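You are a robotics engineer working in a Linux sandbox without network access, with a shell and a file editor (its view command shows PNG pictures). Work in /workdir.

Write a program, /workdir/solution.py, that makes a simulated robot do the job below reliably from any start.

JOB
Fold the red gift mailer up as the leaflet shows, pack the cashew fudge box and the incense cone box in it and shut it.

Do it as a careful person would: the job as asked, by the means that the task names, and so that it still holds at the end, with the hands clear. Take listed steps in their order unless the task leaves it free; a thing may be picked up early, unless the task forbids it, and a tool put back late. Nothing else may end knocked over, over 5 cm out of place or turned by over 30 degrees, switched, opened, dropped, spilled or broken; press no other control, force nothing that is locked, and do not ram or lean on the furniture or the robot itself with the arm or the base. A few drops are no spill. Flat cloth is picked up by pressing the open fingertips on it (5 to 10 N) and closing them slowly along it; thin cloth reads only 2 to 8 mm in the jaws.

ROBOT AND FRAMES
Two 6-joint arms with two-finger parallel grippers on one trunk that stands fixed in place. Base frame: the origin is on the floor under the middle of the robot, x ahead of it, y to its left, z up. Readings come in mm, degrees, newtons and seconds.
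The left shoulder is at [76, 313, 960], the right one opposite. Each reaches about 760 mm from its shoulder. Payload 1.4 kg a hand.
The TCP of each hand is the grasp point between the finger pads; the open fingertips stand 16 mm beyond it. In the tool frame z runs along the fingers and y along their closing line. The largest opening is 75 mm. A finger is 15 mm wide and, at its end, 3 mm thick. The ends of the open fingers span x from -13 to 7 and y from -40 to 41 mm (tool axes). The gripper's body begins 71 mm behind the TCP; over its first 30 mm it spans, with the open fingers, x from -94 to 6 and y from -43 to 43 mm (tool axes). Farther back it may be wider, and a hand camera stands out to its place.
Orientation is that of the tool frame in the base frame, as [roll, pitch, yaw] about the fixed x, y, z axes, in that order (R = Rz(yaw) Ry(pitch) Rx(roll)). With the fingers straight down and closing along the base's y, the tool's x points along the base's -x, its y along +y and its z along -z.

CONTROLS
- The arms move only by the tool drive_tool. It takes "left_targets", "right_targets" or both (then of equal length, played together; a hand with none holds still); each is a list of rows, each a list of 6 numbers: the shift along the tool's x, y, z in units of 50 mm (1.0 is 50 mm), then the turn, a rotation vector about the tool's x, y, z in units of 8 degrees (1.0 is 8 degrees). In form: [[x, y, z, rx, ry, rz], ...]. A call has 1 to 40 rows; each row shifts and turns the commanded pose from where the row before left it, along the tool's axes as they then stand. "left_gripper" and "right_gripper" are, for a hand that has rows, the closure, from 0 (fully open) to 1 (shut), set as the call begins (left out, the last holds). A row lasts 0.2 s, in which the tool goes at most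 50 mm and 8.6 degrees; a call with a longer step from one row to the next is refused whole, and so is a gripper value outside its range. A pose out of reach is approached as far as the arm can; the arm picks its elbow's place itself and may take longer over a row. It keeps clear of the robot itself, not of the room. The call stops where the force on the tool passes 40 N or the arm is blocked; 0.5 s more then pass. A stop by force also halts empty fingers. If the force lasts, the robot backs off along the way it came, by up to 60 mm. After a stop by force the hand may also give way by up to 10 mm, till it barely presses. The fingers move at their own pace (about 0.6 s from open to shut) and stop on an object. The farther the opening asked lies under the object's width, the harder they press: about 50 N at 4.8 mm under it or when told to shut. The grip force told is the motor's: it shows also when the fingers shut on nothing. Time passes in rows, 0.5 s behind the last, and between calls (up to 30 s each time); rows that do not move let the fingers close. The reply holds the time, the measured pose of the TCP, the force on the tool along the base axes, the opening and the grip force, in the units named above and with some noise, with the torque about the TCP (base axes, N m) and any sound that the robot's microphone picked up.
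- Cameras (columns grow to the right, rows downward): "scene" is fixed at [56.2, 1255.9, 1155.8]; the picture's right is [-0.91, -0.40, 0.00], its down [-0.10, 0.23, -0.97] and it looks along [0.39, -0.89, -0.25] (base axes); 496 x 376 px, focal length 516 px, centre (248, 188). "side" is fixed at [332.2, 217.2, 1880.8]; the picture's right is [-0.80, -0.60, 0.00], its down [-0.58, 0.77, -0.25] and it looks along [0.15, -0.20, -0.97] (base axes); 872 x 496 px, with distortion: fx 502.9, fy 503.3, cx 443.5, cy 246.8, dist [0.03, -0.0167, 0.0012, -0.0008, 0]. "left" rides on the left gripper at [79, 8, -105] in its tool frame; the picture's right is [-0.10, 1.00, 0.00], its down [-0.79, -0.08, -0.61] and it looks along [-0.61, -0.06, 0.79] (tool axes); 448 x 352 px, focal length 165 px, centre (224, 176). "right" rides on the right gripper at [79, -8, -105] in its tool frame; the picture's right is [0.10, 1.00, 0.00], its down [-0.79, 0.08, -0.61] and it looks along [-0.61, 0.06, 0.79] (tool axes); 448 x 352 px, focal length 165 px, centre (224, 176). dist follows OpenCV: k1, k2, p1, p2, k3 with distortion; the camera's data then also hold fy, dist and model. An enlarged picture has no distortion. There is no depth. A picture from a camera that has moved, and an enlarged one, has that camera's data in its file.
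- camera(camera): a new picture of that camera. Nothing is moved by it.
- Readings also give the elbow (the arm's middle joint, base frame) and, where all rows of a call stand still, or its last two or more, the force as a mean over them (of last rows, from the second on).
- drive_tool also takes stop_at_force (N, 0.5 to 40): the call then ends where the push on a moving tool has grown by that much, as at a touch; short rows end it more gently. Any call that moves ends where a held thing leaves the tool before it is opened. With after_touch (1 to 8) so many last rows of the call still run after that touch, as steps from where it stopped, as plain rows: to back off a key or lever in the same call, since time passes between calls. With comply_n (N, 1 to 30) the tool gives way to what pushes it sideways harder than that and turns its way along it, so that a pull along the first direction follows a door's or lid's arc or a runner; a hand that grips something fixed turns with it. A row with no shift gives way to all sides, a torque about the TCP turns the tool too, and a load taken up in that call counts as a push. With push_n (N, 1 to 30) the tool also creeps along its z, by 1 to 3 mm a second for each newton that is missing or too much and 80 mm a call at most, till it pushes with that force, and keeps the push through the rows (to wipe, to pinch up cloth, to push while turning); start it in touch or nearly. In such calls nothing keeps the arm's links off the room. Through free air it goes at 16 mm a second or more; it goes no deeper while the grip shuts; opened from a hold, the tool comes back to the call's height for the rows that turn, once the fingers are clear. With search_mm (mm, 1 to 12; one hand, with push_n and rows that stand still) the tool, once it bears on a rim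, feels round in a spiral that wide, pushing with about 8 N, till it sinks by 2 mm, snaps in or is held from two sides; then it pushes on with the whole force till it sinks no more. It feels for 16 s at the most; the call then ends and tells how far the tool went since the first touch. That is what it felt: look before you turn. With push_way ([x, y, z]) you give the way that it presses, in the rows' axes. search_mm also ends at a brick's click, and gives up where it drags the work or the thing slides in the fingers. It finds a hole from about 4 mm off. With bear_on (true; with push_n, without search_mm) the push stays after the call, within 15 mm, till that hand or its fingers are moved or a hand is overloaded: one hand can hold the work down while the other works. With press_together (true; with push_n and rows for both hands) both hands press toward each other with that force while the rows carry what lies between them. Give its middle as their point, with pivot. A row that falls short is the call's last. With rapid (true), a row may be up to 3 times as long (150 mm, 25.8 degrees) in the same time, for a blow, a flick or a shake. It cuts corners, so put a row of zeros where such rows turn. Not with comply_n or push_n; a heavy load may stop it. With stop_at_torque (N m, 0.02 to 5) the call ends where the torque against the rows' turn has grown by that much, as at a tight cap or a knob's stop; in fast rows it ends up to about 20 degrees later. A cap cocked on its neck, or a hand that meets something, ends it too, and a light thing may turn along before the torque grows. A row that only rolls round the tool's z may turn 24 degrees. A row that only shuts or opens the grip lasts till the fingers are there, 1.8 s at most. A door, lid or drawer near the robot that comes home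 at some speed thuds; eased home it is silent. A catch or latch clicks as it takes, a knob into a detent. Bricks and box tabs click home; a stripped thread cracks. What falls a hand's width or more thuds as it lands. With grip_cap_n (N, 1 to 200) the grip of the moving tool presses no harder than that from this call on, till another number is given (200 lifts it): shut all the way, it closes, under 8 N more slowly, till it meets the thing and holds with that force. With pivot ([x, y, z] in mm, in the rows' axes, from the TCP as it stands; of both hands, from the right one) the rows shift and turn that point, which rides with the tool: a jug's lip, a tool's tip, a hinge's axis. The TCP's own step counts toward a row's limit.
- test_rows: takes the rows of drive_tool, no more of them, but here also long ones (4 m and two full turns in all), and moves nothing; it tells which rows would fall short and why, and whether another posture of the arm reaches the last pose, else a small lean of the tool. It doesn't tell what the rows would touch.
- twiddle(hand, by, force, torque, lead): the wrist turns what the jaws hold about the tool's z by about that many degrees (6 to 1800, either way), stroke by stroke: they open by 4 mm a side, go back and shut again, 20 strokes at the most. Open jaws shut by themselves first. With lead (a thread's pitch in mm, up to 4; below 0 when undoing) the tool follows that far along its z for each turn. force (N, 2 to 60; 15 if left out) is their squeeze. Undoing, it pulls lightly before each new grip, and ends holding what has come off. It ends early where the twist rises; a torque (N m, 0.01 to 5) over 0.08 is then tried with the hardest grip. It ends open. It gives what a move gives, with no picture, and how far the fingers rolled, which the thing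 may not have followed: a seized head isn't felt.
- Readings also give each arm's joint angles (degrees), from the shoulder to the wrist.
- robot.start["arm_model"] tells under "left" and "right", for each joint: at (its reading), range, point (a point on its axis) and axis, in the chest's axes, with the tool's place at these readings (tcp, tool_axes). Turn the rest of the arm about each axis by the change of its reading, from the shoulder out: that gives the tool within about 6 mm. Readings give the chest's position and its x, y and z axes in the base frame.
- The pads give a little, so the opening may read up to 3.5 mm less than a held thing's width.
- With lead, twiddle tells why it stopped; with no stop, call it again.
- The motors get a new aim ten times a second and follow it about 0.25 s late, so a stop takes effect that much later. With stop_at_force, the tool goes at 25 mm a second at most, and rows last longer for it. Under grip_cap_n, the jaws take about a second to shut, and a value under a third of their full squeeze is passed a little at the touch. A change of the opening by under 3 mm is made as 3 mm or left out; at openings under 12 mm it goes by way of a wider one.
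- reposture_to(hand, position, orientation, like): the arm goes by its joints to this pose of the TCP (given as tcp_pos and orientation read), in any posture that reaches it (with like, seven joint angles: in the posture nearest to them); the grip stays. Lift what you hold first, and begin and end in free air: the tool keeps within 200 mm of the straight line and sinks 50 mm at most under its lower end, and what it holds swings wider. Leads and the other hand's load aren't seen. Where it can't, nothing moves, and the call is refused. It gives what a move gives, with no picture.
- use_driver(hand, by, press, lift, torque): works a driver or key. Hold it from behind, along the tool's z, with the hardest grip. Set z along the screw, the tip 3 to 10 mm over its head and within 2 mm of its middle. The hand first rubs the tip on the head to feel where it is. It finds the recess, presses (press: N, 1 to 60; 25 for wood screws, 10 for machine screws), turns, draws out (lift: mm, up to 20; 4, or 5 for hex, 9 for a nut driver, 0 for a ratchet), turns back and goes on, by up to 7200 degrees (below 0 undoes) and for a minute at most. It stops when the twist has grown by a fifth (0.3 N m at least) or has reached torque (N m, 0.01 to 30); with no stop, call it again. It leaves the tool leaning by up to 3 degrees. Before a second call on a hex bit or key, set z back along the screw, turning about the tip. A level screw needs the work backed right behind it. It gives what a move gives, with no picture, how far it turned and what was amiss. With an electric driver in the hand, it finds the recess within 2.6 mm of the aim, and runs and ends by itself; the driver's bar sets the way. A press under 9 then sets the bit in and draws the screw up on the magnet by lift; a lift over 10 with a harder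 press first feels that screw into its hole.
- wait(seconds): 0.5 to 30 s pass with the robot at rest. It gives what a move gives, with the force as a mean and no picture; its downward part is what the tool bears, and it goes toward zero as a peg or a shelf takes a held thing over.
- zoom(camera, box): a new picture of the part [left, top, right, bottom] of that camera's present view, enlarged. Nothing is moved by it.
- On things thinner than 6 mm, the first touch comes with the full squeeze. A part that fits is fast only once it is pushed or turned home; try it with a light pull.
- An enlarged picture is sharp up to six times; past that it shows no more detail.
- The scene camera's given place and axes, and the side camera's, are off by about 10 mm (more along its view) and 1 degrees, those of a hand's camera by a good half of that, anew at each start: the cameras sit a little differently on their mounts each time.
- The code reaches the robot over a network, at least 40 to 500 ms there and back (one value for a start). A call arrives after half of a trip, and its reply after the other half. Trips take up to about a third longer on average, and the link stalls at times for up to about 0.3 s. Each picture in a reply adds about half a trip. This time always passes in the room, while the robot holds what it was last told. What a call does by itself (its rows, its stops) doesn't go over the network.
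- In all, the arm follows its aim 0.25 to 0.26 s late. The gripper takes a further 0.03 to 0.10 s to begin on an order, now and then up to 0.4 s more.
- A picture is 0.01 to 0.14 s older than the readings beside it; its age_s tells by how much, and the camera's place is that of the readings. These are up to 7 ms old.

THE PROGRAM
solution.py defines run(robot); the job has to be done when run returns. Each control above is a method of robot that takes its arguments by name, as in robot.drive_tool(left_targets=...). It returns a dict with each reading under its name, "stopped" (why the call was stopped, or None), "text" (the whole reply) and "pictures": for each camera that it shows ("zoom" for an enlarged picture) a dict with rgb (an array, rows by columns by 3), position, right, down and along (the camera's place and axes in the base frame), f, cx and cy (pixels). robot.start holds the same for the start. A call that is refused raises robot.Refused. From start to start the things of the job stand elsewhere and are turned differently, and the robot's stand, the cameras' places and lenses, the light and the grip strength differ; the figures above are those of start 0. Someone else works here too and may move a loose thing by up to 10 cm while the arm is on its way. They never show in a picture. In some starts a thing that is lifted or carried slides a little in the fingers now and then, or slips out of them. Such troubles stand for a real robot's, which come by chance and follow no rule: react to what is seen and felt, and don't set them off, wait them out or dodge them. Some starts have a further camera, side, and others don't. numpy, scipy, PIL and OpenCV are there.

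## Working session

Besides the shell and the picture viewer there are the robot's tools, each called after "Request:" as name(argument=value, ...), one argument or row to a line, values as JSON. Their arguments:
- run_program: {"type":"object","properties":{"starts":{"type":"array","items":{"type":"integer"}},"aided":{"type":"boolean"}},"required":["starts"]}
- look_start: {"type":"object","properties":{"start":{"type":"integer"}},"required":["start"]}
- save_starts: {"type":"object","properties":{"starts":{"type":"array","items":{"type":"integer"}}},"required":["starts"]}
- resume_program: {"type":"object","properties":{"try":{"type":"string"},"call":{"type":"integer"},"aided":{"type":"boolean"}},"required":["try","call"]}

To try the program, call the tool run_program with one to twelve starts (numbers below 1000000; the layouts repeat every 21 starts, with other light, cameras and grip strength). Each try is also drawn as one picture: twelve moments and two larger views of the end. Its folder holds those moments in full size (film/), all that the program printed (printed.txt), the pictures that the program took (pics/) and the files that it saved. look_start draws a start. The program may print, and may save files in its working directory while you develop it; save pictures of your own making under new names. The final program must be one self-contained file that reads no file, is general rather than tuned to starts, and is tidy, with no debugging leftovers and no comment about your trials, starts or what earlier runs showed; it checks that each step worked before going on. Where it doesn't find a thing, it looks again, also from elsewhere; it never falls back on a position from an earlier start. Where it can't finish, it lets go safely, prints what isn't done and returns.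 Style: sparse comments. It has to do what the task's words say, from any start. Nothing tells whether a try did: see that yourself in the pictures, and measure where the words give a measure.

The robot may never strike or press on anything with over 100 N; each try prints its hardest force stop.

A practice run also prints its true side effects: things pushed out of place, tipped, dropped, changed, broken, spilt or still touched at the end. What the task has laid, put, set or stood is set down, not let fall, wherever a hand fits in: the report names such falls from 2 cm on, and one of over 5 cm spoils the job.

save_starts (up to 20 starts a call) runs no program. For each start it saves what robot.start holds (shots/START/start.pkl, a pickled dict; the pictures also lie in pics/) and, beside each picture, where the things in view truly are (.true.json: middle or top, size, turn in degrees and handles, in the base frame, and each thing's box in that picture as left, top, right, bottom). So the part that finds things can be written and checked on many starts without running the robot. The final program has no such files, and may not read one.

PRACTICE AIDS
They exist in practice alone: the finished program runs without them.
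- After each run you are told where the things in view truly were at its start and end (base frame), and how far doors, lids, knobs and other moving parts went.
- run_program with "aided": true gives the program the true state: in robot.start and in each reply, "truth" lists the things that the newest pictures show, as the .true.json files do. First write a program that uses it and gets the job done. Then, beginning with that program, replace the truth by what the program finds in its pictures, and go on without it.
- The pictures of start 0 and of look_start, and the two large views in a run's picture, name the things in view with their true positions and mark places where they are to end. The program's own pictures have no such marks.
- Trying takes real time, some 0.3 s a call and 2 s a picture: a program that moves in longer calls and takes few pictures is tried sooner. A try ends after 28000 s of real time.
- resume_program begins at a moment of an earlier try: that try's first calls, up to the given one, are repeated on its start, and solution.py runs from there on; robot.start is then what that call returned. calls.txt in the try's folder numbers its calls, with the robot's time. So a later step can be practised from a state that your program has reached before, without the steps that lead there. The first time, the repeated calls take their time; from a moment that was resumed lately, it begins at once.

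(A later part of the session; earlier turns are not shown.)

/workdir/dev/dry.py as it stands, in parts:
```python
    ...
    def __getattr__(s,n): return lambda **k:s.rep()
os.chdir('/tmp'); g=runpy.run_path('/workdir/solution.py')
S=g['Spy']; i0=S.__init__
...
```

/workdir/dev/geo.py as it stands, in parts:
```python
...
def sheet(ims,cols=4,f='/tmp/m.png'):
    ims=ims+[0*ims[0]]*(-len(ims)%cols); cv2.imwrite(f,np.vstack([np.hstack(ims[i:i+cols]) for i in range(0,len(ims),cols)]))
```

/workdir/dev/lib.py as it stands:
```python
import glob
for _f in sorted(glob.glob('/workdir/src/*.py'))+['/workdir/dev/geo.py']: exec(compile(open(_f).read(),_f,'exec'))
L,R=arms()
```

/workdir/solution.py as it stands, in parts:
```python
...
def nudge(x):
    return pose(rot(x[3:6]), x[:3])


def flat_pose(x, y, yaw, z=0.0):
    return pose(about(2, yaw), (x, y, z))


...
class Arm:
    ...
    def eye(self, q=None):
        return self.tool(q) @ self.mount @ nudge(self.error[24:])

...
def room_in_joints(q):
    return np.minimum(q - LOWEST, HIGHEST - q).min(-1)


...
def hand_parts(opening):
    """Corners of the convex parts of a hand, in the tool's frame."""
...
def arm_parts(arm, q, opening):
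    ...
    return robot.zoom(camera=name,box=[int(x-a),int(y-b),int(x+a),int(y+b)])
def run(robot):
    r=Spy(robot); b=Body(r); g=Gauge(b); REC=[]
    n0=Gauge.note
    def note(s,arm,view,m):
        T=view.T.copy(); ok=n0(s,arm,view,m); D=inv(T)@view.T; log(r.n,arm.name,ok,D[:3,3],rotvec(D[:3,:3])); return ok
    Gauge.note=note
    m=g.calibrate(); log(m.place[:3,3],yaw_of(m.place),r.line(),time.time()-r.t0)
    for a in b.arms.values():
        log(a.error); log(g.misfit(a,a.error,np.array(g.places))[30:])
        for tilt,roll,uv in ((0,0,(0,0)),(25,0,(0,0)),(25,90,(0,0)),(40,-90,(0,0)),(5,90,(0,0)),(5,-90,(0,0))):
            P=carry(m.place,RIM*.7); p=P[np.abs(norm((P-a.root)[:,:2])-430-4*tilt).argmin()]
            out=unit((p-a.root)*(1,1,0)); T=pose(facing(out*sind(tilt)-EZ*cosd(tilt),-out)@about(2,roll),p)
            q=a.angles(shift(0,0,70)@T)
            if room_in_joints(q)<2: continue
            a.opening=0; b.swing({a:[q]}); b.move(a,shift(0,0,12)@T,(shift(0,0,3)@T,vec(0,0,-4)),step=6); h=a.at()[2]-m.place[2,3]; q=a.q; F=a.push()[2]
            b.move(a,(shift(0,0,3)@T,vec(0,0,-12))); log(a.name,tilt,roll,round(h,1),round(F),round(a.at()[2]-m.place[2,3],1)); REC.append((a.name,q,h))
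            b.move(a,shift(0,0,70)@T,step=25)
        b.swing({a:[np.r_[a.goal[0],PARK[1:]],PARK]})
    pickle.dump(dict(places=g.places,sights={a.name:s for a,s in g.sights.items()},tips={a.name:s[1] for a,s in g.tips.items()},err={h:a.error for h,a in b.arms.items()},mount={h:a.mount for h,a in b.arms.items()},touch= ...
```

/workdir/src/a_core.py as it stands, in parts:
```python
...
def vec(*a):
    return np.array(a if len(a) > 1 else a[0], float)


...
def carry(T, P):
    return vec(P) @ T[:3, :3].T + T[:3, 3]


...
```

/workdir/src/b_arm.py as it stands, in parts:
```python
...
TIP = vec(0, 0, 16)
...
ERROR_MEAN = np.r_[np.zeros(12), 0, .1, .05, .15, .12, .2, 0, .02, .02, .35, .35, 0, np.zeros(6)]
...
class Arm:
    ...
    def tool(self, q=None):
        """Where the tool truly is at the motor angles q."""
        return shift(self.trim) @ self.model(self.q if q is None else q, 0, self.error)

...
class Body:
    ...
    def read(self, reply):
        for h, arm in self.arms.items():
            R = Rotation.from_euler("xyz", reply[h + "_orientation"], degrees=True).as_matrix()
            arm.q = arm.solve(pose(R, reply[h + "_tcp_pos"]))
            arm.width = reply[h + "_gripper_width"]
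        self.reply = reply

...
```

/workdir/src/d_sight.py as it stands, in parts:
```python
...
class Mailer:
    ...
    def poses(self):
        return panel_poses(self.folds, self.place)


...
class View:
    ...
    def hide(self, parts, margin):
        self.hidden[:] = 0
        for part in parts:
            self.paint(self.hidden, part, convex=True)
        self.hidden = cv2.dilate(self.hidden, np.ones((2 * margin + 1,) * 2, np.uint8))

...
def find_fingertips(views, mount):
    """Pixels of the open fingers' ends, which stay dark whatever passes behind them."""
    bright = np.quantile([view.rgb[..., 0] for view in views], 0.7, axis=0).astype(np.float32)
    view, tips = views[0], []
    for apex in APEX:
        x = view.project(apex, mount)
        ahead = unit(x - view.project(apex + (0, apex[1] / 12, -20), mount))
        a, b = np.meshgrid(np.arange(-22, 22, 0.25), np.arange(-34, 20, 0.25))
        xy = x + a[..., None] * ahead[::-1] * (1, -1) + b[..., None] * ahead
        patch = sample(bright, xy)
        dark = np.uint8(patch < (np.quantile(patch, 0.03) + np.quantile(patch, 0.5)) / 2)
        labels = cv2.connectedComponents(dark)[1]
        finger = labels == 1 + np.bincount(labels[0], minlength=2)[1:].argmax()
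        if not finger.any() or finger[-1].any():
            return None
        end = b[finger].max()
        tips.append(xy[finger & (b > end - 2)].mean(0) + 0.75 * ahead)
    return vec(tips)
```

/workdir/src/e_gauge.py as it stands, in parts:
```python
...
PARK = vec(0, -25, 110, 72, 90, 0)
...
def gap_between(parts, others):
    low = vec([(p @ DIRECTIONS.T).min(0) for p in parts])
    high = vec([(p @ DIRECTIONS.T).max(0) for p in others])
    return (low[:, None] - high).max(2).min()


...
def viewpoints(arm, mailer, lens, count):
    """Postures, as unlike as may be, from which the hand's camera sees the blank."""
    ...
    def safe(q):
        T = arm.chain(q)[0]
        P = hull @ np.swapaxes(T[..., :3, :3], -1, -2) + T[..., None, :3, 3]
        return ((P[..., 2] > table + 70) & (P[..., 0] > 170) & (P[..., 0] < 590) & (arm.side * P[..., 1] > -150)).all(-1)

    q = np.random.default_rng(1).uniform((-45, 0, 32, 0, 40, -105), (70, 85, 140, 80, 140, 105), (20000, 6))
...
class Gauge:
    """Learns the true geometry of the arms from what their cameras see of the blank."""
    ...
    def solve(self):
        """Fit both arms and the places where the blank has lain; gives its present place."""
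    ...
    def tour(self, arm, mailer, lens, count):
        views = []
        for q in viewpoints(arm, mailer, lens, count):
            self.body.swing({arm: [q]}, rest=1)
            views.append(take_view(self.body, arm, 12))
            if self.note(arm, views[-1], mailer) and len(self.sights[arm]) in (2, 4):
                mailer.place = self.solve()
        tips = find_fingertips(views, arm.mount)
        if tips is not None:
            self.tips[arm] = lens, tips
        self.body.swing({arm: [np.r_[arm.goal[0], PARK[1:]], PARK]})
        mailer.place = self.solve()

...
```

```bash
cd /workdir && cat runs/019_start1002/log.txt; for s in 9 1 14; do grep -c True runs/019_start$s/log.txt; grep -E '^(left|right)|M\[|!!' runs/019_start$s/log.txt | tr '\n' ';'; echo; done
```

```text
4 left True [-33.7 -16.7 -16.5] [-2.7  3.3  0.4]
4 right True [-43.2  -1.4   0.5] [ 3.3  0.9 -3.6]
6 left True [-2.2 -3.4 -4.8] [-0.9  1.   0.3]
8 left True [-0.3  0.4 -0.2] [ 0.1  0.  -0. ]
10 left True [-0.3  0.3 -0.3] [ 0.  0. -0.]
12 left True [-0.  -0.1 -0.1] [-0.  0. -0.]
14 left True [ 0.1 -0.5  0. ] [-0. -0. -0.]
16 left True [-0.1 -0.  -0.2] [ 0.  0. -0.]
18 left True [ 0.  -0.2  0.1] [ 0. -0. -0.]
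20 left True [ 0.1 -0.2  0.1] [ 0. -0. -0.]
22 left True [ 0.  -0.3  0.1] [-0. -0. -0.]
24 left True [ 0.1 -0.3  0.2] [-0. -0. -0.]
27 right True [-4.5  1.  -0.7] [-0.2  1.3 -1.6]
29 right True [-1.8  1.2 -1. ] [-0.1  0.5 -0.9]
31 right True [-1.1  0.9 -1.4] [-0.1  0.4 -0.9]
33 right True [-0.1 -0.6 -0.8] [-0.1  0.1 -0.2]
35 right True [-0.5 -1.3 -0.6] [-0.2  0.1 -0.2]
37 right True [-0.6 -0.8 -0.7] [-0.1  0.1 -0.2]
39 right True [-0.5 -0.2 -0.9] [-0.1  0.1 -0.2]
41 right True [-0.6 -0.3 -0.9] [-0.1  0.1 -0.2]
43 right True [-0.7 -0.1 -0.7] [-0.1  0.1 -0.2]
45 right True [-0.5 -0.6 -0.7] [-0.1  0.1 -0.2]
[396.9  43.6 751.3] -99.13422606765496 M[409, 59, 741] -99 t0  42.30360984802246
[  2.3   6.7  -1.2  -1.3  -0.1   0.6  -0.3  -0.1  -0.3  -2.   -3.6   3.8  -0.    0.1   0.    0.1   0.1   0.2  -0.    0.    0.    0.3   0.4   0.   -5.3   0.6 -11.2   0.   -0.4   8.7]
[-0.3  0.2 -0.2  0.7  0.2 -0.5  0.  -0.2 -0.1 -0.3  0.1  0.1  0.1 -0.1  0.  -0.2 -0.1  0.  -0.  -0.1  0.1 -0.1 -0.1 -0.  -0.   0.   0.1 -0.  -0.   0.1 -0.1  0.1  0.1  0.1  0.   0.1 -0.  -0.   0.1 -0.  -0.1  0.   0.
  0.  -0.  -0.1 -0.   0.1  0.  -0.  -0.  -0.   0.   0.1  0.1  0.  -0.  -0.   0.   0.1  0.   0.  -0.   0.   0.1  0.1 -0.4 -1.1  0.3  1. ]
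left 0 0 -7.7 1 -10.2
left 25 0 -6.2 -3 -7.8
left 25 90 -11.8 -4 -13.9
left 40 -90 3.3 -6 -0.2
left 5 90 -4.3 -4 -5.7
left 5 -90 3.0 -4 1.6
[ -2.2  -6.7   1.2   0.    0.1  -0.2  -0.1   0.2   0.3   2.2   3.   -1.6  -0.    0.1   0.1   0.2   0.1   0.2  -0.    0.    0.    0.4   0.4   0.   -6.7   1.8 -12.2   0.1  -0.1  -0.3]
[-2.9 -1.3 -1.5 -1.1  8.1 -7.7  0.3  0.1  0.3 -0.2 -0.6  0.4  0.2 -0.   0.1 -0.2 -0.3  0.2 -0.   0.   0.1  0.  -0.2  0.6  0.1  0.1  0.   0.2 -0.2  0.5  0.4  0.3  0.2  0.4 -0.3  0.2  0.3  0.2  0.2  0.2 -0.2  0.2  0.2
  0.1  0.2  0.  -0.2  0.3  0.3  0.1  0.3  0.1 -0.2  0.2  0.2  0.   0.2 -0.  -0.3  0.3  0.3  0.2  0.2  0.1 -0.2  0.2 -0.1  0.1  0.1 -0.1]
right 0 0 -7.8 2 -12.7
right 25 0 -9.2 -1 -12.2
right 25 90 -10.2 -3 -13.6
right 40 -90 -9.6 -5 -14.5
right 5 90 -10.4 -1 -12.5
right 5 -90 -11.0 -1 -13.2
22
[422.3 360.1 744.4] -148.33923941784073 M[415, 355, 741] -148 t0  42.889670848846436;left 0 0 -2.4 -2 -3.5;left 25 0 0.0 -4 -2.2;left 25 90 -2.7 -6 -5.0;left 40 -90 -1.1 -4 -4.6;left 5 90 -2.5 -3 -4.1;left 5 -90 -1.8 -3 -3.3;right 25 90 4.8 -4 2.1;  !! 78 ["right hand out of reach, approached as far as the arm can: row 3 (row 3: the arm would meet the robot's body; short by 11.0 mm and 2.0 degrees)"];
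22
[578.  234.7 743. ] 49.34016343063127 M[571, 233, 741] 50 t0  38.92311692237854;left 0 0 -2.3 -2 -4.0;left 25 0 0.4 -4 -2.2;left 25 90 -0.3 -5 -3.8;left 40 -90 -0.3 -4 -4.8;left 5 90 -1.8 -3 -3.9;left 5 -90 -2.0 -4 -3.8;right 25 0 -17.8 0 -26.9;right 25 90 -21.9 0 -28.3;right 40 -90 -24.6 -3 -28.5;
22
[406.3 203.  743.1] -0.918634837913769 M[395, 202, 741] 0 t0  40.0572566986084;left 0 0 5.3 -4 4.3;left 25 0 8.0 -6 6.3;left 25 90 5.6 -7 3.4;left 40 -90 6.2 -7 2.7;left 5 90 4.7 -4 3.2;left 5 -90 5.5 -5 4.1;right 25 0 6.3 -6 3.8;right 25 90 5.7 -6 2.9;  !! 81 ["right hand out of reach, approached as far as the arm can: row 10 (row 10: the arm would meet the robot's body; short by 12.0 mm and 2.0 degrees)"];
```

```bash
cd /workdir && cat > /tmp/t.py <<'EOF'
exec(open('/workdir/dev/lib.py').read())
ims=[]
for s in (1002,9,1,14):
    C=pickle.load(open(f'runs/019_start{s}/cal.pkl','rb'))
    class B: arms={'left':L,'right':R}
    g=Gauge(B); g.places=C['places']
    for a in (L,R):
        h=a.name; a.mount=C['mount'][h]; g.sights[a]=C['sights'][h][1:]; a.error=ERROR_MEAN.copy()
        I=np.quantile([cv2.imread(f)[...,2] for f in sorted(glob.glob(f'runs/019_start{s}/pics/*_{h}.png'))[2:]],.7,axis=0).astype('u1')
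        im=cv2.cvtColor(cv2.resize(I,None,fx=3,fy=3),cv2.COLOR_GRAY2BGR)
        for x in C['tips'].get(h,[]): cv2.circle(im,(int(3*x[0]+1.5),int(3*x[1]+1.5)),2,(0,255,0),-1)
        ims.append(im[390:560,470:870])
    P=g.solve()
    for a in (L,R):
        print(s,a.name,'with',C['err'][a.name][[11,24,25,26,27,28,29]],'without',a.error[[11,24,25,26,27,28,29]],C['tips'].get(a.name,vec([0])).ravel(),[round(carry(a.tool(q),TIP)[2]-P[2,3]) for n,q,_ in C['touch'] if n==a.name])
sheet(ims,4)
EOF
python3 /tmp/t.py
```

```text
1002 left with [  3.8  -5.3   0.6 -11.2   0.   -0.4   8.7] without [-0.6 -0.4  2.4  0.  -0.7 -0.1  0.6] [188.6 170.9 267.9 151.4] [-3, -3, -6, -5, -4, -3]
1002 right with [ -1.6  -6.7   1.8 -12.2   0.1  -0.1  -0.3] without [ -0.1 -12.8  -6.5  -1.2   1.1   0.   -0.4] [189.3 157.3 269.8 164.6] [-11, -12, -9, -14, -11, -16]Traceback (most recent call last):
  File "/tmp/t.py", line 4, in <module>
    C=pickle.load(open(f'runs/019_start{s}/cal.pkl','rb'))
                  ~~~~^^^^^^^^^^^^^^^^^^^^^^^^^^^^^^^^^^^
FileNotFoundError: [Errno 2] No such file or directory: 'runs/019_start9/cal.pkl'
```

View /tmp/m.png

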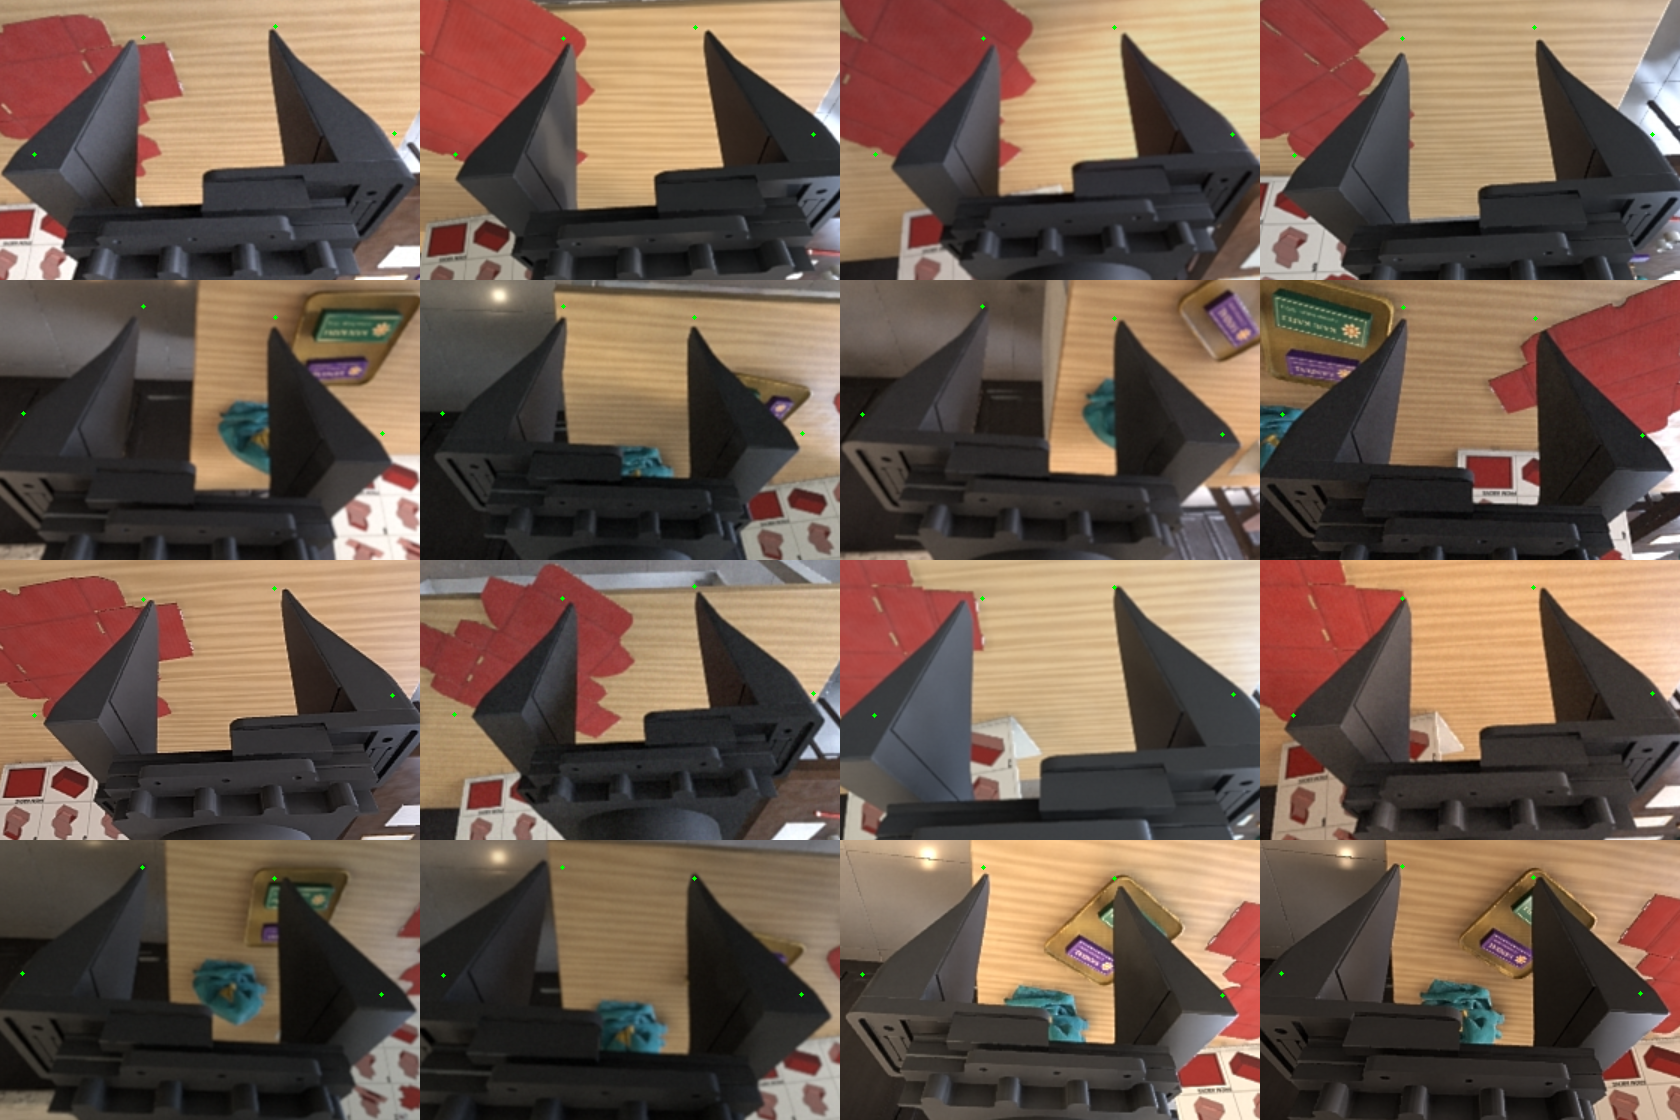

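```bash
cd /workdir && sed -i 's/for s in (1002,9,1,14)/for s in (1002,1)/; s/    P=g.solve()/    P=g.solve(); print(vec([x[0] for x in g.sights[L]])[:3])/' /tmp/t.py; python3 /tmp/t.py
```

```text
[[ -0.1 -25.4 109.4  71.   90.1  -0.6]
 [ -0.1 -25.4 109.4  71.   90.1  -0.6]
 [ -0.1 -25.4 109.4  71.   90.1  -0.6]]
1002 left with [  3.8  -5.3   0.6 -11.2   0.   -0.4   8.7] without [-0.6 -0.4  2.4  0.  -0.7 -0.1  0.6] [188.6 170.9 267.9 151.4] [-3, -3, -6, -5, -4, -3]
1002 right with [ -1.6  -6.7   1.8 -12.2   0.1  -0.1  -0.3] without [ -0.1 -12.8  -6.5  -1.2   1.1   0.   -0.4] [189.3 157.3 269.8 164.6] [-11, -12, -9, -14, -11, -16]
[[ -0.2 -25.2 109.1  72.5  89.9  -1.7]
 [ -0.3 -25.2 109.1  72.5  89.8  -1.8]
 [ -0.3 -25.2 109.1  72.5  89.8  -1.8]]
1 left with [ 1.7 -3.9  2.1  6.9  0.1 -0.1  0.4] without [ 0.3 -0.2  2.8  2.2  0.3  1.3  0. ] [182.8 162.7 274.7 154.4] [-6, -4, -5, -4, -7, -5]
1 right with [ -0.3  -8.1  -3.6 -39.7  -0.1  -0.5   3.2] without [  0.3   1.3  -2.3 -14.5   0.1   0.2   1. ] [196.5 168.1 265.2 164.9] [12, 7, 3]
```

View /tmp/m.png

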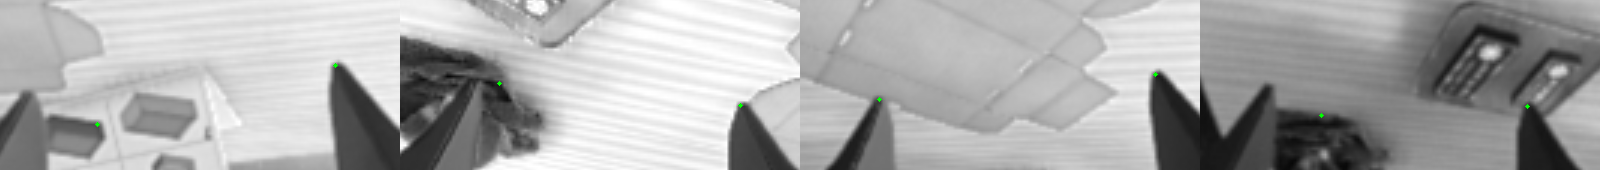

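```bash
cd /workdir && python3 - <<'EOF'
s=open('/workdir/src/e_gauge.py').read()
s=s.replace("""        return ((P[..., 2] > table + 70) & (P[..., 0] > 170) & (P[..., 0] < 590) & (arm.side * P[..., 1] > -150)).all(-1)
""","""        x, y, z = np.moveaxis(P, -1, 0)
        return ((z > table + 70) & (x < 590) & (arm.side * y > -120) & ((x > 190) | (z > arm.root[2] + 40))).all(-1)
""")
s=s.replace("""        tips = find_fingertips(views, arm.mount)
""","""        self.solve()
        tips = find_fingertips(views, arm.mount @ nudge(arm.error[24:]))
""")
open('/workdir/src/e_gauge.py','w').write(s)
s=open('/workdir/src/d_sight.py').read()
s=s.replace("bright = np.quantile([view.rgb[..., 0] for view in views], 0.7, axis=0)","bright = np.quantile([view.rgb @ (1, 0, -0.8) for view in views], 0.6, axis=0)")
s=s.replace("np.arange(-22, 22, 0.25)","np.arange(-28, 28, 0.25)").replace("(np.quantile(patch, 0.03) + np.quantile(patch, 0.5))","(np.quantile(patch, 0.04) + np.quantile(patch, 0.55))")
open('/workdir/src/d_sight.py','w').write(s)
s=open('/workdir/solution.py').read(); s=s[s.index('def run(robot)'):]
s=s.replace("430-4*tilt","400-3*tilt").replace("if room_in_joints(q)<2: continue","if room_in_joints(q)<2 or a.side*p[1]<-130: continue")
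open('/tmp/run.py','w').write(s)
EOF
cat src/*.py dev/aid.py /tmp/run.py > solution.py
cat > /tmp/t2.py <<'EOF'
exec(open('/workdir/dev/lib.py').read())
st=pickle.load(open('/workdir/shots/0/start.pkl','rb')); PO=pickle.load(open('/workdir/dev/poses.pkl','rb'))
for a,o in ((L,R),(R,L)):
    v=View(st['pictures'][a.name]); v.T=a.eye(); v.hide([carry(a.tool(),p) for p in hand_parts(75)[:-2]]+arm_parts(a,a.q,75)[-6:],12)
    for i in (15,9,1):
        a.goal=PARK; V=viewpoints(a,Mailer(flat_pose(*PO[i][:3],740)),v,10)
        print(a.name,len(np.unique(V,axis=0)),[round(gap_between(arm_parts(a,q,75),arm_parts(o,PARK,75))) for q in V],[round(gap_between(arm_parts(a,q,75)[:13],arm_parts(a,q,75)[-2:])) for q in V])
EOF
python3 /tmp/t2.py
```

```text
left 10 [166, 443, 341, 125, 523, 182, 184, 162, 316, 526] [30, 31, 6, 8, 13, 7, 34, 19, 32, 4]
left 10 [182, 395, 528, 535, 215, 517, 499, 480, 513, 386] [7, 26, 31, 8, 12, 10, 30, 14, 11, 32]
left 10 [166, 278, 527, 468, 381, 238, 151, 505, 370, 517] [30, 19, 7, 34, 25, 3, 6, 29, 16, 10]
right 10 [165, 374, 271, 274, 452, 523, 276, 283, 522, 179] [31, 36, 11, 9, 26, 7, 9, 26, 15, 33]
right 10 [165, 442, 183, 521, 428, 162, 239, 131, 511, 320] [31, 35, 16, 8, 22, 19, 16, 8, 20, 32]
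right 10 [165, 442, 183, 521, 428, 162, 239, 131, 510, 320] [31, 35, 16, 8, 22, 19, 16, 8, 19, 32]
```

Request:
run_program(
  starts=[1002,11,8],
  aided=true,
)

```text
start 1002: the program ran to its end; ended at 303 s after 96 calls; force stops 0; side effects: none; picture: runs/020_start1002/film.png
truly, at the start (base frame, mm): red gift mailer middle [409.0, 59.0, 741.0], turned -99.0 degrees; cashew fudge box middle [378.0, -343.0, 753.0], turned -124.0 degrees; red gift mailer inside top [413.0, 58.0, 743.0], turned -99.0 degrees; incense cone box middle [456.0, -393.0, 752.0], turned -119.0 degrees; red gift mailer left inner wall middle [439.0, 261.0, 741.0], turned to 0.0 degrees (shut 90.0, open 0.0); red gift mailer left front ear middle [337.0, 199.0, 741.0], turned to -0.0 degrees (shut 90.0, open 0.0); red gift mailer left wall top middle [434.0, 227.0, 741.0], turned to 0.0 degrees (shut 90.0, open 0.0); red gift mailer left outer wall middle [429.0, 192.0, 741.0], turned to 0.0 degrees (shut 90.0, open 0.0); gold gift tray middle [416.0, -367.0, 746.0], turned -122.0 degrees; red gift mailer left back ear middle [519.0, 171.0, 741.0], turned to 0.0 degrees (shut 90.0, open 0.0); red gift mailer front wall middle [317.0, 73.0, 741.0], turned to 0.0 degrees (shut 90.0, open 0.0)
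truly, at the end (base frame, mm): red gift mailer middle [388.0, 53.0, 742.0], turned -98.0 degrees; cashew fudge box middle [378.0, -343.0, 753.0], turned -124.0 degrees; red gift mailer inside top [392.0, 52.0, 743.0], turned -98.0 degrees; incense cone box middle [456.0, -393.0, 752.0], turned -119.0 degrees; red gift mailer left front ear middle [316.0, 192.0, 742.0], turned to 0.0 degrees (shut 90.0, open 0.0); gold gift tray middle [416.0, -367.0, 746.0], turned -122.0 degrees; red gift mailer left inner wall middle [418.0, 255.0, 742.0], turned to -0.0 degrees (shut 90.0, open 0.0); red gift mailer right inner wall middle [359.0, -149.0, 742.0], turned to 0.0 degrees (shut 90.0, open 0.0); red gift mailer left wall top middle [413.0, 221.0, 742.0], turned to 0.0 degrees (shut 90.0, open 0.0); red gift mailer left outer wall middle [408.0, 186.0, 742.0], turned to 0.0 degrees (shut 90.0, open 0.0); red gift mailer right wall top middle [364.0, -115.0, 742.0], turned to 0.2 degrees (shut 90.0, open 0.0); red gift mailer right front ear middle [280.0, -60.0, 742.0], turned to 0.0 degrees (shut 90.0, open 0.0); red gift mailer right outer wall middle [369.0, -81.0, 742.0], turned to -0.0 degrees (shut 90.0, open 0.0); red gift mailer front wall middle [297.0, 66.0, 742.0], turned to 0.0 degrees (shut 90.0, open 0.0); red gift mailer left back ear middle [497.0, 166.0, 742.0], turned to 0.0 degrees (shut 90.0, open 0.0); red gift mailer right back ear middle [461.0, -86.0, 742.0], turned to 0.0 degrees (shut 90.0, open 0.0)
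truly, parts that move: red gift mailer left inner wall turns from 90 (shut) to 0 (open) degrees: 0 at the start, 0 to 0 on the way, -0 at the end; red gift mailer left front ear turns from 90 (shut) to 0 (open) degrees: -0 at the start, -0 to -0 on the way, 0 at the end; red gift mailer left wall top turns from 90 (shut) to 0 (open) degrees: 0 at the start, 0 to 0 on the way, 0 at the end; red gift mailer left outer wall turns from 90 (shut) to 0 (open) degrees: 0 at the start, 0 to 0 on the way, 0 at the end; red gift mailer left back ear turns from 90 (shut) to 0 (open) degrees: 0 at the start, 0 to 0 on the way, 0 at the end; red gift mailer front wall turns from 90 (shut) to 0 (open) degrees: 0 at the start, 0 to 0 on the way, 0 at the end; red gift mailer right inner wall turns from 90 (shut) to 0 (open) degrees: 0 at the start, 0 to 0 on the way, 0 at the end; red gift mailer right wall top turns from 90 (shut) to 0 (open) degrees: 0 at the start, 0 to 0.2 on the way, 0.2 at the end

start 11: the program crashed; ended at 239 s after 86 calls; force stops 0; side effects: none; picture: runs/020_start11/film.png
truly, at the start (base frame, mm): red gift mailer middle [390.0, 39.0, 741.0], turned -13.0 degrees; cashew fudge box middle [333.0, -386.0, 753.0], turned -77.0 degrees; red gift mailer inside top [391.0, 43.0, 743.0], turned -13.0 degrees; incense cone box middle [423.0, -362.0, 752.0], turned -72.0 degrees; red gift mailer left lid wing middle [321.0, 246.0, 741.0], turned to 0.0 degrees (shut 90.0, open 0.0); red gift mailer tuck flap middle [453.0, 304.0, 741.0], turned to -0.0 degrees (shut 90.0, open 0.0); red gift mailer lid middle [433.0, 219.0, 741.0], turned to 0.0 degrees (shut 90.0, open 0.0); gold gift tray middle [377.0, -374.0, 746.0],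 turned -75.0 degrees; red gift mailer left back ear middle [287.0, 158.0, 741.0], turned to 0.0 degrees (shut 90.0, open 0.0); red gift mailer front wall middle [369.0, -51.0, 741.0], turned to 0.0 degrees (shut 90.0, open 0.0); red gift mailer back wall middle [412.0, 130.0, 741.0], turned to -0.0 degrees (shut 90.0, open 0.0); red gift mailer left front ear middle [245.0, -21.0, 741.0], turned to -0.0 degrees (shut 90.0, open 0.0); red gift mailer right lid wing middle [545.0, 193.0, 741.0], turned to 0.0 degrees (shut 90.0, open 0.0); red gift mailer right front ear middle [493.0, -79.0, 741.0], turned to -0.0 degrees (shut 90.0, open 0.0); red gift mailer left wall top middle [225.0, 78.0, 741.0], turned to -0.0 degrees (shut 90.0, open 0.0); red gift mailer left inner wall middle [192.0, 86.0, 741.0], turned to -0.0 degrees (shut 90.0, open 0.0)
truly, at the end (base frame, mm): red gift mailer middle [379.0, 40.0, 742.0], turned -14.0 degrees; cashew fudge box middle [333.0, -386.0, 753.0], turned -77.0 degrees; red gift mailer inside top [380.0, 44.0, 743.0], turned -14.0 degrees; incense cone box middle [423.0, -362.0, 752.0], turned -72.0 degrees; red gift mailer left wall top middle [215.0, 82.0, 742.0], turned to 0.0 degrees (shut 90.0, open 0.0); red gift mailer left outer wall middle [248.0, 73.0, 742.0], turned to 0.0 degrees (shut 90.0, open 0.0); red gift mailer left inner wall middle [181.0, 90.0, 742.0], turned to -0.0 degrees (shut 90.0, open 0.0); red gift mailer left front ear middle [234.0, -18.0, 742.0], turned to 0.0 degrees (shut 90.0, open 0.0); red gift mailer left back ear middle [278.0, 160.0, 742.0], turned to 0.0 degrees (shut 90.0, open 0.0); red gift mailer front wall middle [357.0, -50.0, 742.0], turned to 0.0 degrees (shut 90.0, open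 0.0); red gift mailer back wall middle [402.0, 131.0, 742.0], turned to -0.0 degrees (shut 90.0, open 0.0); red gift mailer left lid wing middle [312.0, 248.0, 742.0], turned to 0.0 degrees (shut 90.0, open 0.0); red gift mailer lid middle [424.0, 219.0, 742.0], turned to 0.0 degrees (shut 90.0, open 0.0); red gift mailer right outer wall middle [510.0, 8.0, 742.0], turned to 0.0 degrees (shut 90.0, open 0.0); red gift mailer right front ear middle [481.0, -79.0, 742.0], turned to 0.0 degrees (shut 90.0, open 0.0); red gift mailer right back ear middle [525.0, 98.0, 742.0], turned to 0.0 degrees (shut 90.0, open 0.0)
truly, parts that move: red gift mailer left lid wing turns from 90 (shut) to 0 (open) degrees: 0 at the start, 0 to 0 on the way, 0 at the end; red gift mailer tuck flap turns from 90 (shut) to 0 (open) degrees: -0 at the start, -0 to -0 on the way, 0 at the end; red gift mailer lid turns from 90 (shut) to 0 (open) degrees: 0 at the start, 0 to 0 on the way, 0 at the end; red gift mailer left back ear turns from 90 (shut) to 0 (open) degrees: 0 at the start, 0 to 0 on the way, 0 at the end; red gift mailer front wall turns from 90 (shut) to 0 (open) degrees: 0 at the start, 0 to 0 on the way, 0 at the end; red gift mailer back wall turns from 90 (shut) to 0 (open) degrees: -0 at the start, -0 to -0 on the way, -0 at the end; red gift mailer left front ear turns from 90 (shut) to 0 (open) degrees: -0 at the start, -0 to -0 on the way, 0 at the end; red gift mailer right lid wing turns from 90 (shut) to 0 (open) degrees: 0 at the start, 0 to 0 on the way, 0 at the end
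Traceback (most recent call last):
  File "solution.py", line 801, in run
    a.opening=0; b.swing({a:[q]}); b.move(a,shift(0,0,12)@T,(shift(0,0,3)@T,vec(0,0,-4)),step=6); h=a.at()[2]-m.place[2,3]; q=a.q; F=a.push()[2]
                                   ~~~~~~^^^^^^^^^^^^^^^^^^^^^^^^^^^^^^^^^^^^^^^^^^^^^^^^^^^^^^^
  File "solution.py", line 326, in move
    self.drive({arm: self.track(arm, way, step, turn)}, rest)
    ~~~~~~~~~~^^^^^^^^^^^^^^^^^^^^^^^^^^^^^^^^^^^^^^^^^^^^^^^
  File "solution.py", line 306, in drive
    raise Failed("an arm was stopped: " + str(self.reply["stopped"] or "out of reach"))
<run_path>.Failed: an arm was stopped: out of reach

start 8: the program ran to its end; ended at 271 s after 92 calls; force stops 0; side effects: none; picture: runs/020_start8/film.png
truly, at the start (base frame, mm): red gift mailer middle [449.0, 131.0, 741.0], turned -61.0 degrees; cashew fudge box middle [326.0, -264.0, 753.0], turned -93.0 degrees; red gift mailer inside top [452.0, 133.0, 743.0], turned -61.0 degrees; incense cone box middle [419.0, -266.0, 752.0], turned -88.0 degrees; gold gift tray middle [371.0, -265.0, 746.0], turned -91.0 degrees; red gift mailer left inner wall middle [348.0, 309.0, 741.0], turned to 0.0 degrees (shut 90.0, open 0.0); red gift mailer right front ear middle [432.0, -25.0, 741.0], turned to -0.0 degrees (shut 90.0, open 0.0); red gift mailer left wall top middle [365.0, 279.0, 741.0], turned to 0.0 degrees (shut 90.0, open 0.0); red gift mailer left outer wall middle [382.0, 248.0, 741.0], turned to 0.0 degrees (shut 90.0, open 0.0); red gift mailer right inner wall middle [549.0, -47.0, 741.0], turned to 0.0 degrees (shut 90.0, open 0.0); red gift mailer left back ear middle [466.0, 287.0, 741.0], turned to 0.0 degrees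 (shut 90.0, open 0.0); red gift mailer left front ear middle [306.0, 197.0, 741.0], turned to -0.0 degrees (shut 90.0, open 0.0); red gift mailer right wall top middle [532.0, -17.0, 741.0], turned to 0.0 degrees (shut 90.0, open 0.0); red gift mailer right outer wall middle [515.0, 13.0, 741.0], turned to 0.0 degrees (shut 90.0, open 0.0); red gift mailer front wall middle [368.0, 85.0, 741.0], turned to 0.0 degrees (shut 90.0, open 0.0); red gift mailer left lid wing middle [553.0, 323.0, 741.0], turned to 0.0 degrees (shut 90.0, open 0.0)
truly, at the end (base frame, mm): red gift mailer middle [433.0, 133.0, 741.0], turned -64.0 degrees; cashew fudge box middle [326.0, -264.0, 753.0], turned -93.0 degrees; red gift mailer inside top [436.0, 134.0, 743.0], turned -64.0 degrees; incense cone box middle [419.0, -266.0, 752.0], turned -88.0 degrees; red gift mailer left inner wall middle [342.0, 315.0, 742.0], turned to 0.0 degrees (shut 90.0, open 0.0); red gift mailer left wall top middle [357.0, 285.0, 741.0], turned to 0.0 degrees (shut 90.0, open 0.0); red gift mailer left front ear middle [294.0, 206.0, 742.0], turned to 0.0 degrees (shut 90.0, open 0.0); red gift mailer left outer wall middle [372.0, 253.0, 741.0], turned to -0.0 degrees (shut 90.0, open 0.0); gold gift tray middle [371.0, -265.0, 746.0], turned -91.0 degrees; red gift mailer left back ear middle [458.0, 287.0, 742.0], turned to 0.0 degrees (shut 90.0, open 0.0); red gift mailer front wall middle [350.0, 91.0, 742.0], turned to 0.0 degrees (shut 90.0, open 0.0); red gift mailer back wall middle [516.0, 174.0, 741.0], turned to -0.0 degrees (shut 90.0, open 0.0); red gift mailer left lid wing middle [547.0, 318.0, 742.0], turned to 0.0 degrees (shut 90.0, open 0.0); red gift mailer right front ear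 middle [407.0, -22.0, 742.0], turned to 0.0 degrees (shut 90.0, open 0.0)
truly, parts that move: red gift mailer left inner wall turns from 90 (shut) to 0 (open) degrees: 0 at the start, 0 to 0 on the way, 0 at the end; red gift mailer right front ear turns from 90 (shut) to 0 (open) degrees: -0 at the start, -0 to -0 on the way, 0 at the end; red gift mailer left wall top turns from 90 (shut) to 0 (open) degrees: 0 at the start, 0 to 0 on the way, 0 at the end; red gift mailer left outer wall turns from 90 (shut) to 0 (open) degrees: 0 at the start, 0 to 0 on the way, -0 at the end; red gift mailer right inner wall turns from 90 (shut) to 0 (open) degrees: 0 at the start, 0 to 0 on the way, 0 at the end; red gift mailer left back ear turns from 90 (shut) to 0 (open) degrees: 0 at the start, 0 to 0 on the way, 0 at the end; red gift mailer left front ear turns from 90 (shut) to 0 (open) degrees: -0 at the start, -0 to -0 on the way, 0 at the end; red gift mailer right wall top turns from 90 (shut) to 0 (open) degrees: 0 at the start, 0 to 0 on the way, 0 at the end
```

```bash
cd /workdir && cat runs/020_start1002/log.txt | grep -v '^ \|^\[.\{100\}'; for s in 11 8; do grep -c True runs/020_start$s/log.txt; grep -E '^(left|right)|M\[|!!' runs/020_start$s/log.txt | tr '\n' ';'; echo; done; sed -i 's/019_/020_/g; s/(1002,1)/(1002,11,8)/; s/; print(vec.*//' /tmp/t.py; python3 /tmp/t.py
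```

```text
4 left True [-33.7 -16.7 -16.5] [-2.7  3.3  0.4]
4 right True [-43.3  -1.3   0.4] [ 3.4  0.9 -3.6]
6 left True [14.2 -2.2  2.5] [-1.4  1.   0.4]
8 left True [14.4 21.5 17.5] [ 2.  -0.2  0.6]
10 left True [-4.4 -7.6 22.3] [-0.6 -0.5  1.4]
12 left True [ 0.3 -2.4 -2.7] [ 0.3 -0.3  0.2]
14 left True [ 3.3  2.8 -3.2] [ 0.5 -0.3  0.3]
16 left True [ 2.7  2.  -0. ] [ 0.4 -0.5 -0.2]
18 left True [-1.3 -2.6  0.2] [ 0.1 -0.1  0. ]
20 left True [ 1.4 -1.  -0.2] [-0.3 -0.2  0.3]
22 left True [2.9 2.7 4.5] [ 0.4 -0.5  0.1]
24 left True [ 3.5 -5.2 -5.1] [-0.7  0.2 -0.3]
27 right True [8.6 1.4 2.1] [-1.1  1.9 -0.9]
29 right True [-0.4 -2.7  6.3] [ 0.1  0.6 -2.8]
31 right True [-3.9 -0.1  8.4] [-0.3  0.8 -1.6]
33 right True [-3.7  2.8 -0.9] [-0.5 -0.3 -0.6]
35 right True [-2.  -0.1  0.6] [-0.2 -0.1 -0. ]
37 right True [ 1.  -3.9 -1. ] [ 0.3 -0.6 -1. ]
39 right True [-1.4 -4.  -0.4] [-0.4  0.2 -0.3]
41 right True [ 0.4 -0.5 -0.2] [ 0.3 -0.2 -0.3]
43 right True [-4.9  1.7 -3.7] [-0.3 -0.8 -0.6]
45 right True [-2.8 -1.5 -1.3] [ 0.  -0.1 -0.3]
[406.3  52.6 750. ] -99.6833296368683 M[409, 59, 741] -99 t0  121.08976483345032
left 0 0 -2.3 -1 -3.0
left 25 0 -0.1 -5 -1.7
left 25 90 -2.5 -5 -4.2
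left 40 -90 -2.0 -4 -5.1
left 5 90 -2.3 -3 -3.1
left 5 -90 -2.4 -3 -3.4
right 0 0 -1.3 -1 -2.7
right 25 0 0.4 -4 -1.9
right 25 90 -2.0 -4 -5.1
right 40 -90 -1.4 -6 -5.9
right 5 90 -2.0 -3 -4.1
right 5 -90 -1.7 -3 -3.5
22
[398.3  38.  745.6] -13.581395236624184 M[390, 39, 741] -13 t0  115.6490478515625;left 0 0 -0.4 -1 -1.2;left 25 0 1.8 -5 0.9;left 25 90 0.1 -6 -1.6;left 40 -90 0.1 -5 -2.8;left 5 90 -0.6 -3 -1.5;left 5 -90 -1.0 -4 -1.5;right 0 0 -1.4 -2 -2.3;right 25 0 0.9 -5 -0.6;right 25 90 -1.4 -4 -3.2;  !! 86 ["right hand out of reach, approached as far as the arm can: row 10 (row 10: the arm would meet the robot's body; short by 11.0 mm and 1.0 degrees)"];
22
[448.1 139.3 747.3] -59.681227497110434 M[449, 131, 741] -61 t0  114.98015975952148;left 0 0 -2.4 -1 -3.7;left 25 0 -0.0 -4 -2.1;left 25 90 -1.6 -5 -4.5;left 40 -90 -1.4 -4 -5.4;left 5 90 -2.3 -2 -3.6;left 5 -90 -2.4 -3 -3.8;right 25 0 0.7 -5 -0.2;right 25 90 -1.6 -3 -3.2;right 40 -90 -1.0 -6 -3.9;right 5 90 -1.1 -3 -2.3;right 5 -90 -0.6 -4 -1.8;
1002 left with [-1.2  4.1  1.3 12.4 -0.7 -0.1  0.6] without [-1.2  4.2 -1.5 12.5 -0.7 -0.1  0.6] [167.  161.  267.8 151.2] [0, 2, 0, 0, 0, 0]
1002 right with [-0.5 -2.6  1.7 -3.5  0.4  0.  -0.6] without [-0.8 -2.6 -3.  -2.   0.4  0.  -0.2] [181.6 156.3 269.6 164.8] [2, 4, 2, 3, 2, 2]Traceback (most recent call last):
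  File "/tmp/t.py", line 4, in <module>
    C=pickle.load(open(f'runs/020_start{s}/cal.pkl','rb'))
                  ~~~~^^^^^^^^^^^^^^^^^^^^^^^^^^^^^^^^^^^
FileNotFoundError: [Errno 2] No such file or directory: 'runs/020_start11/cal.pkl'
```

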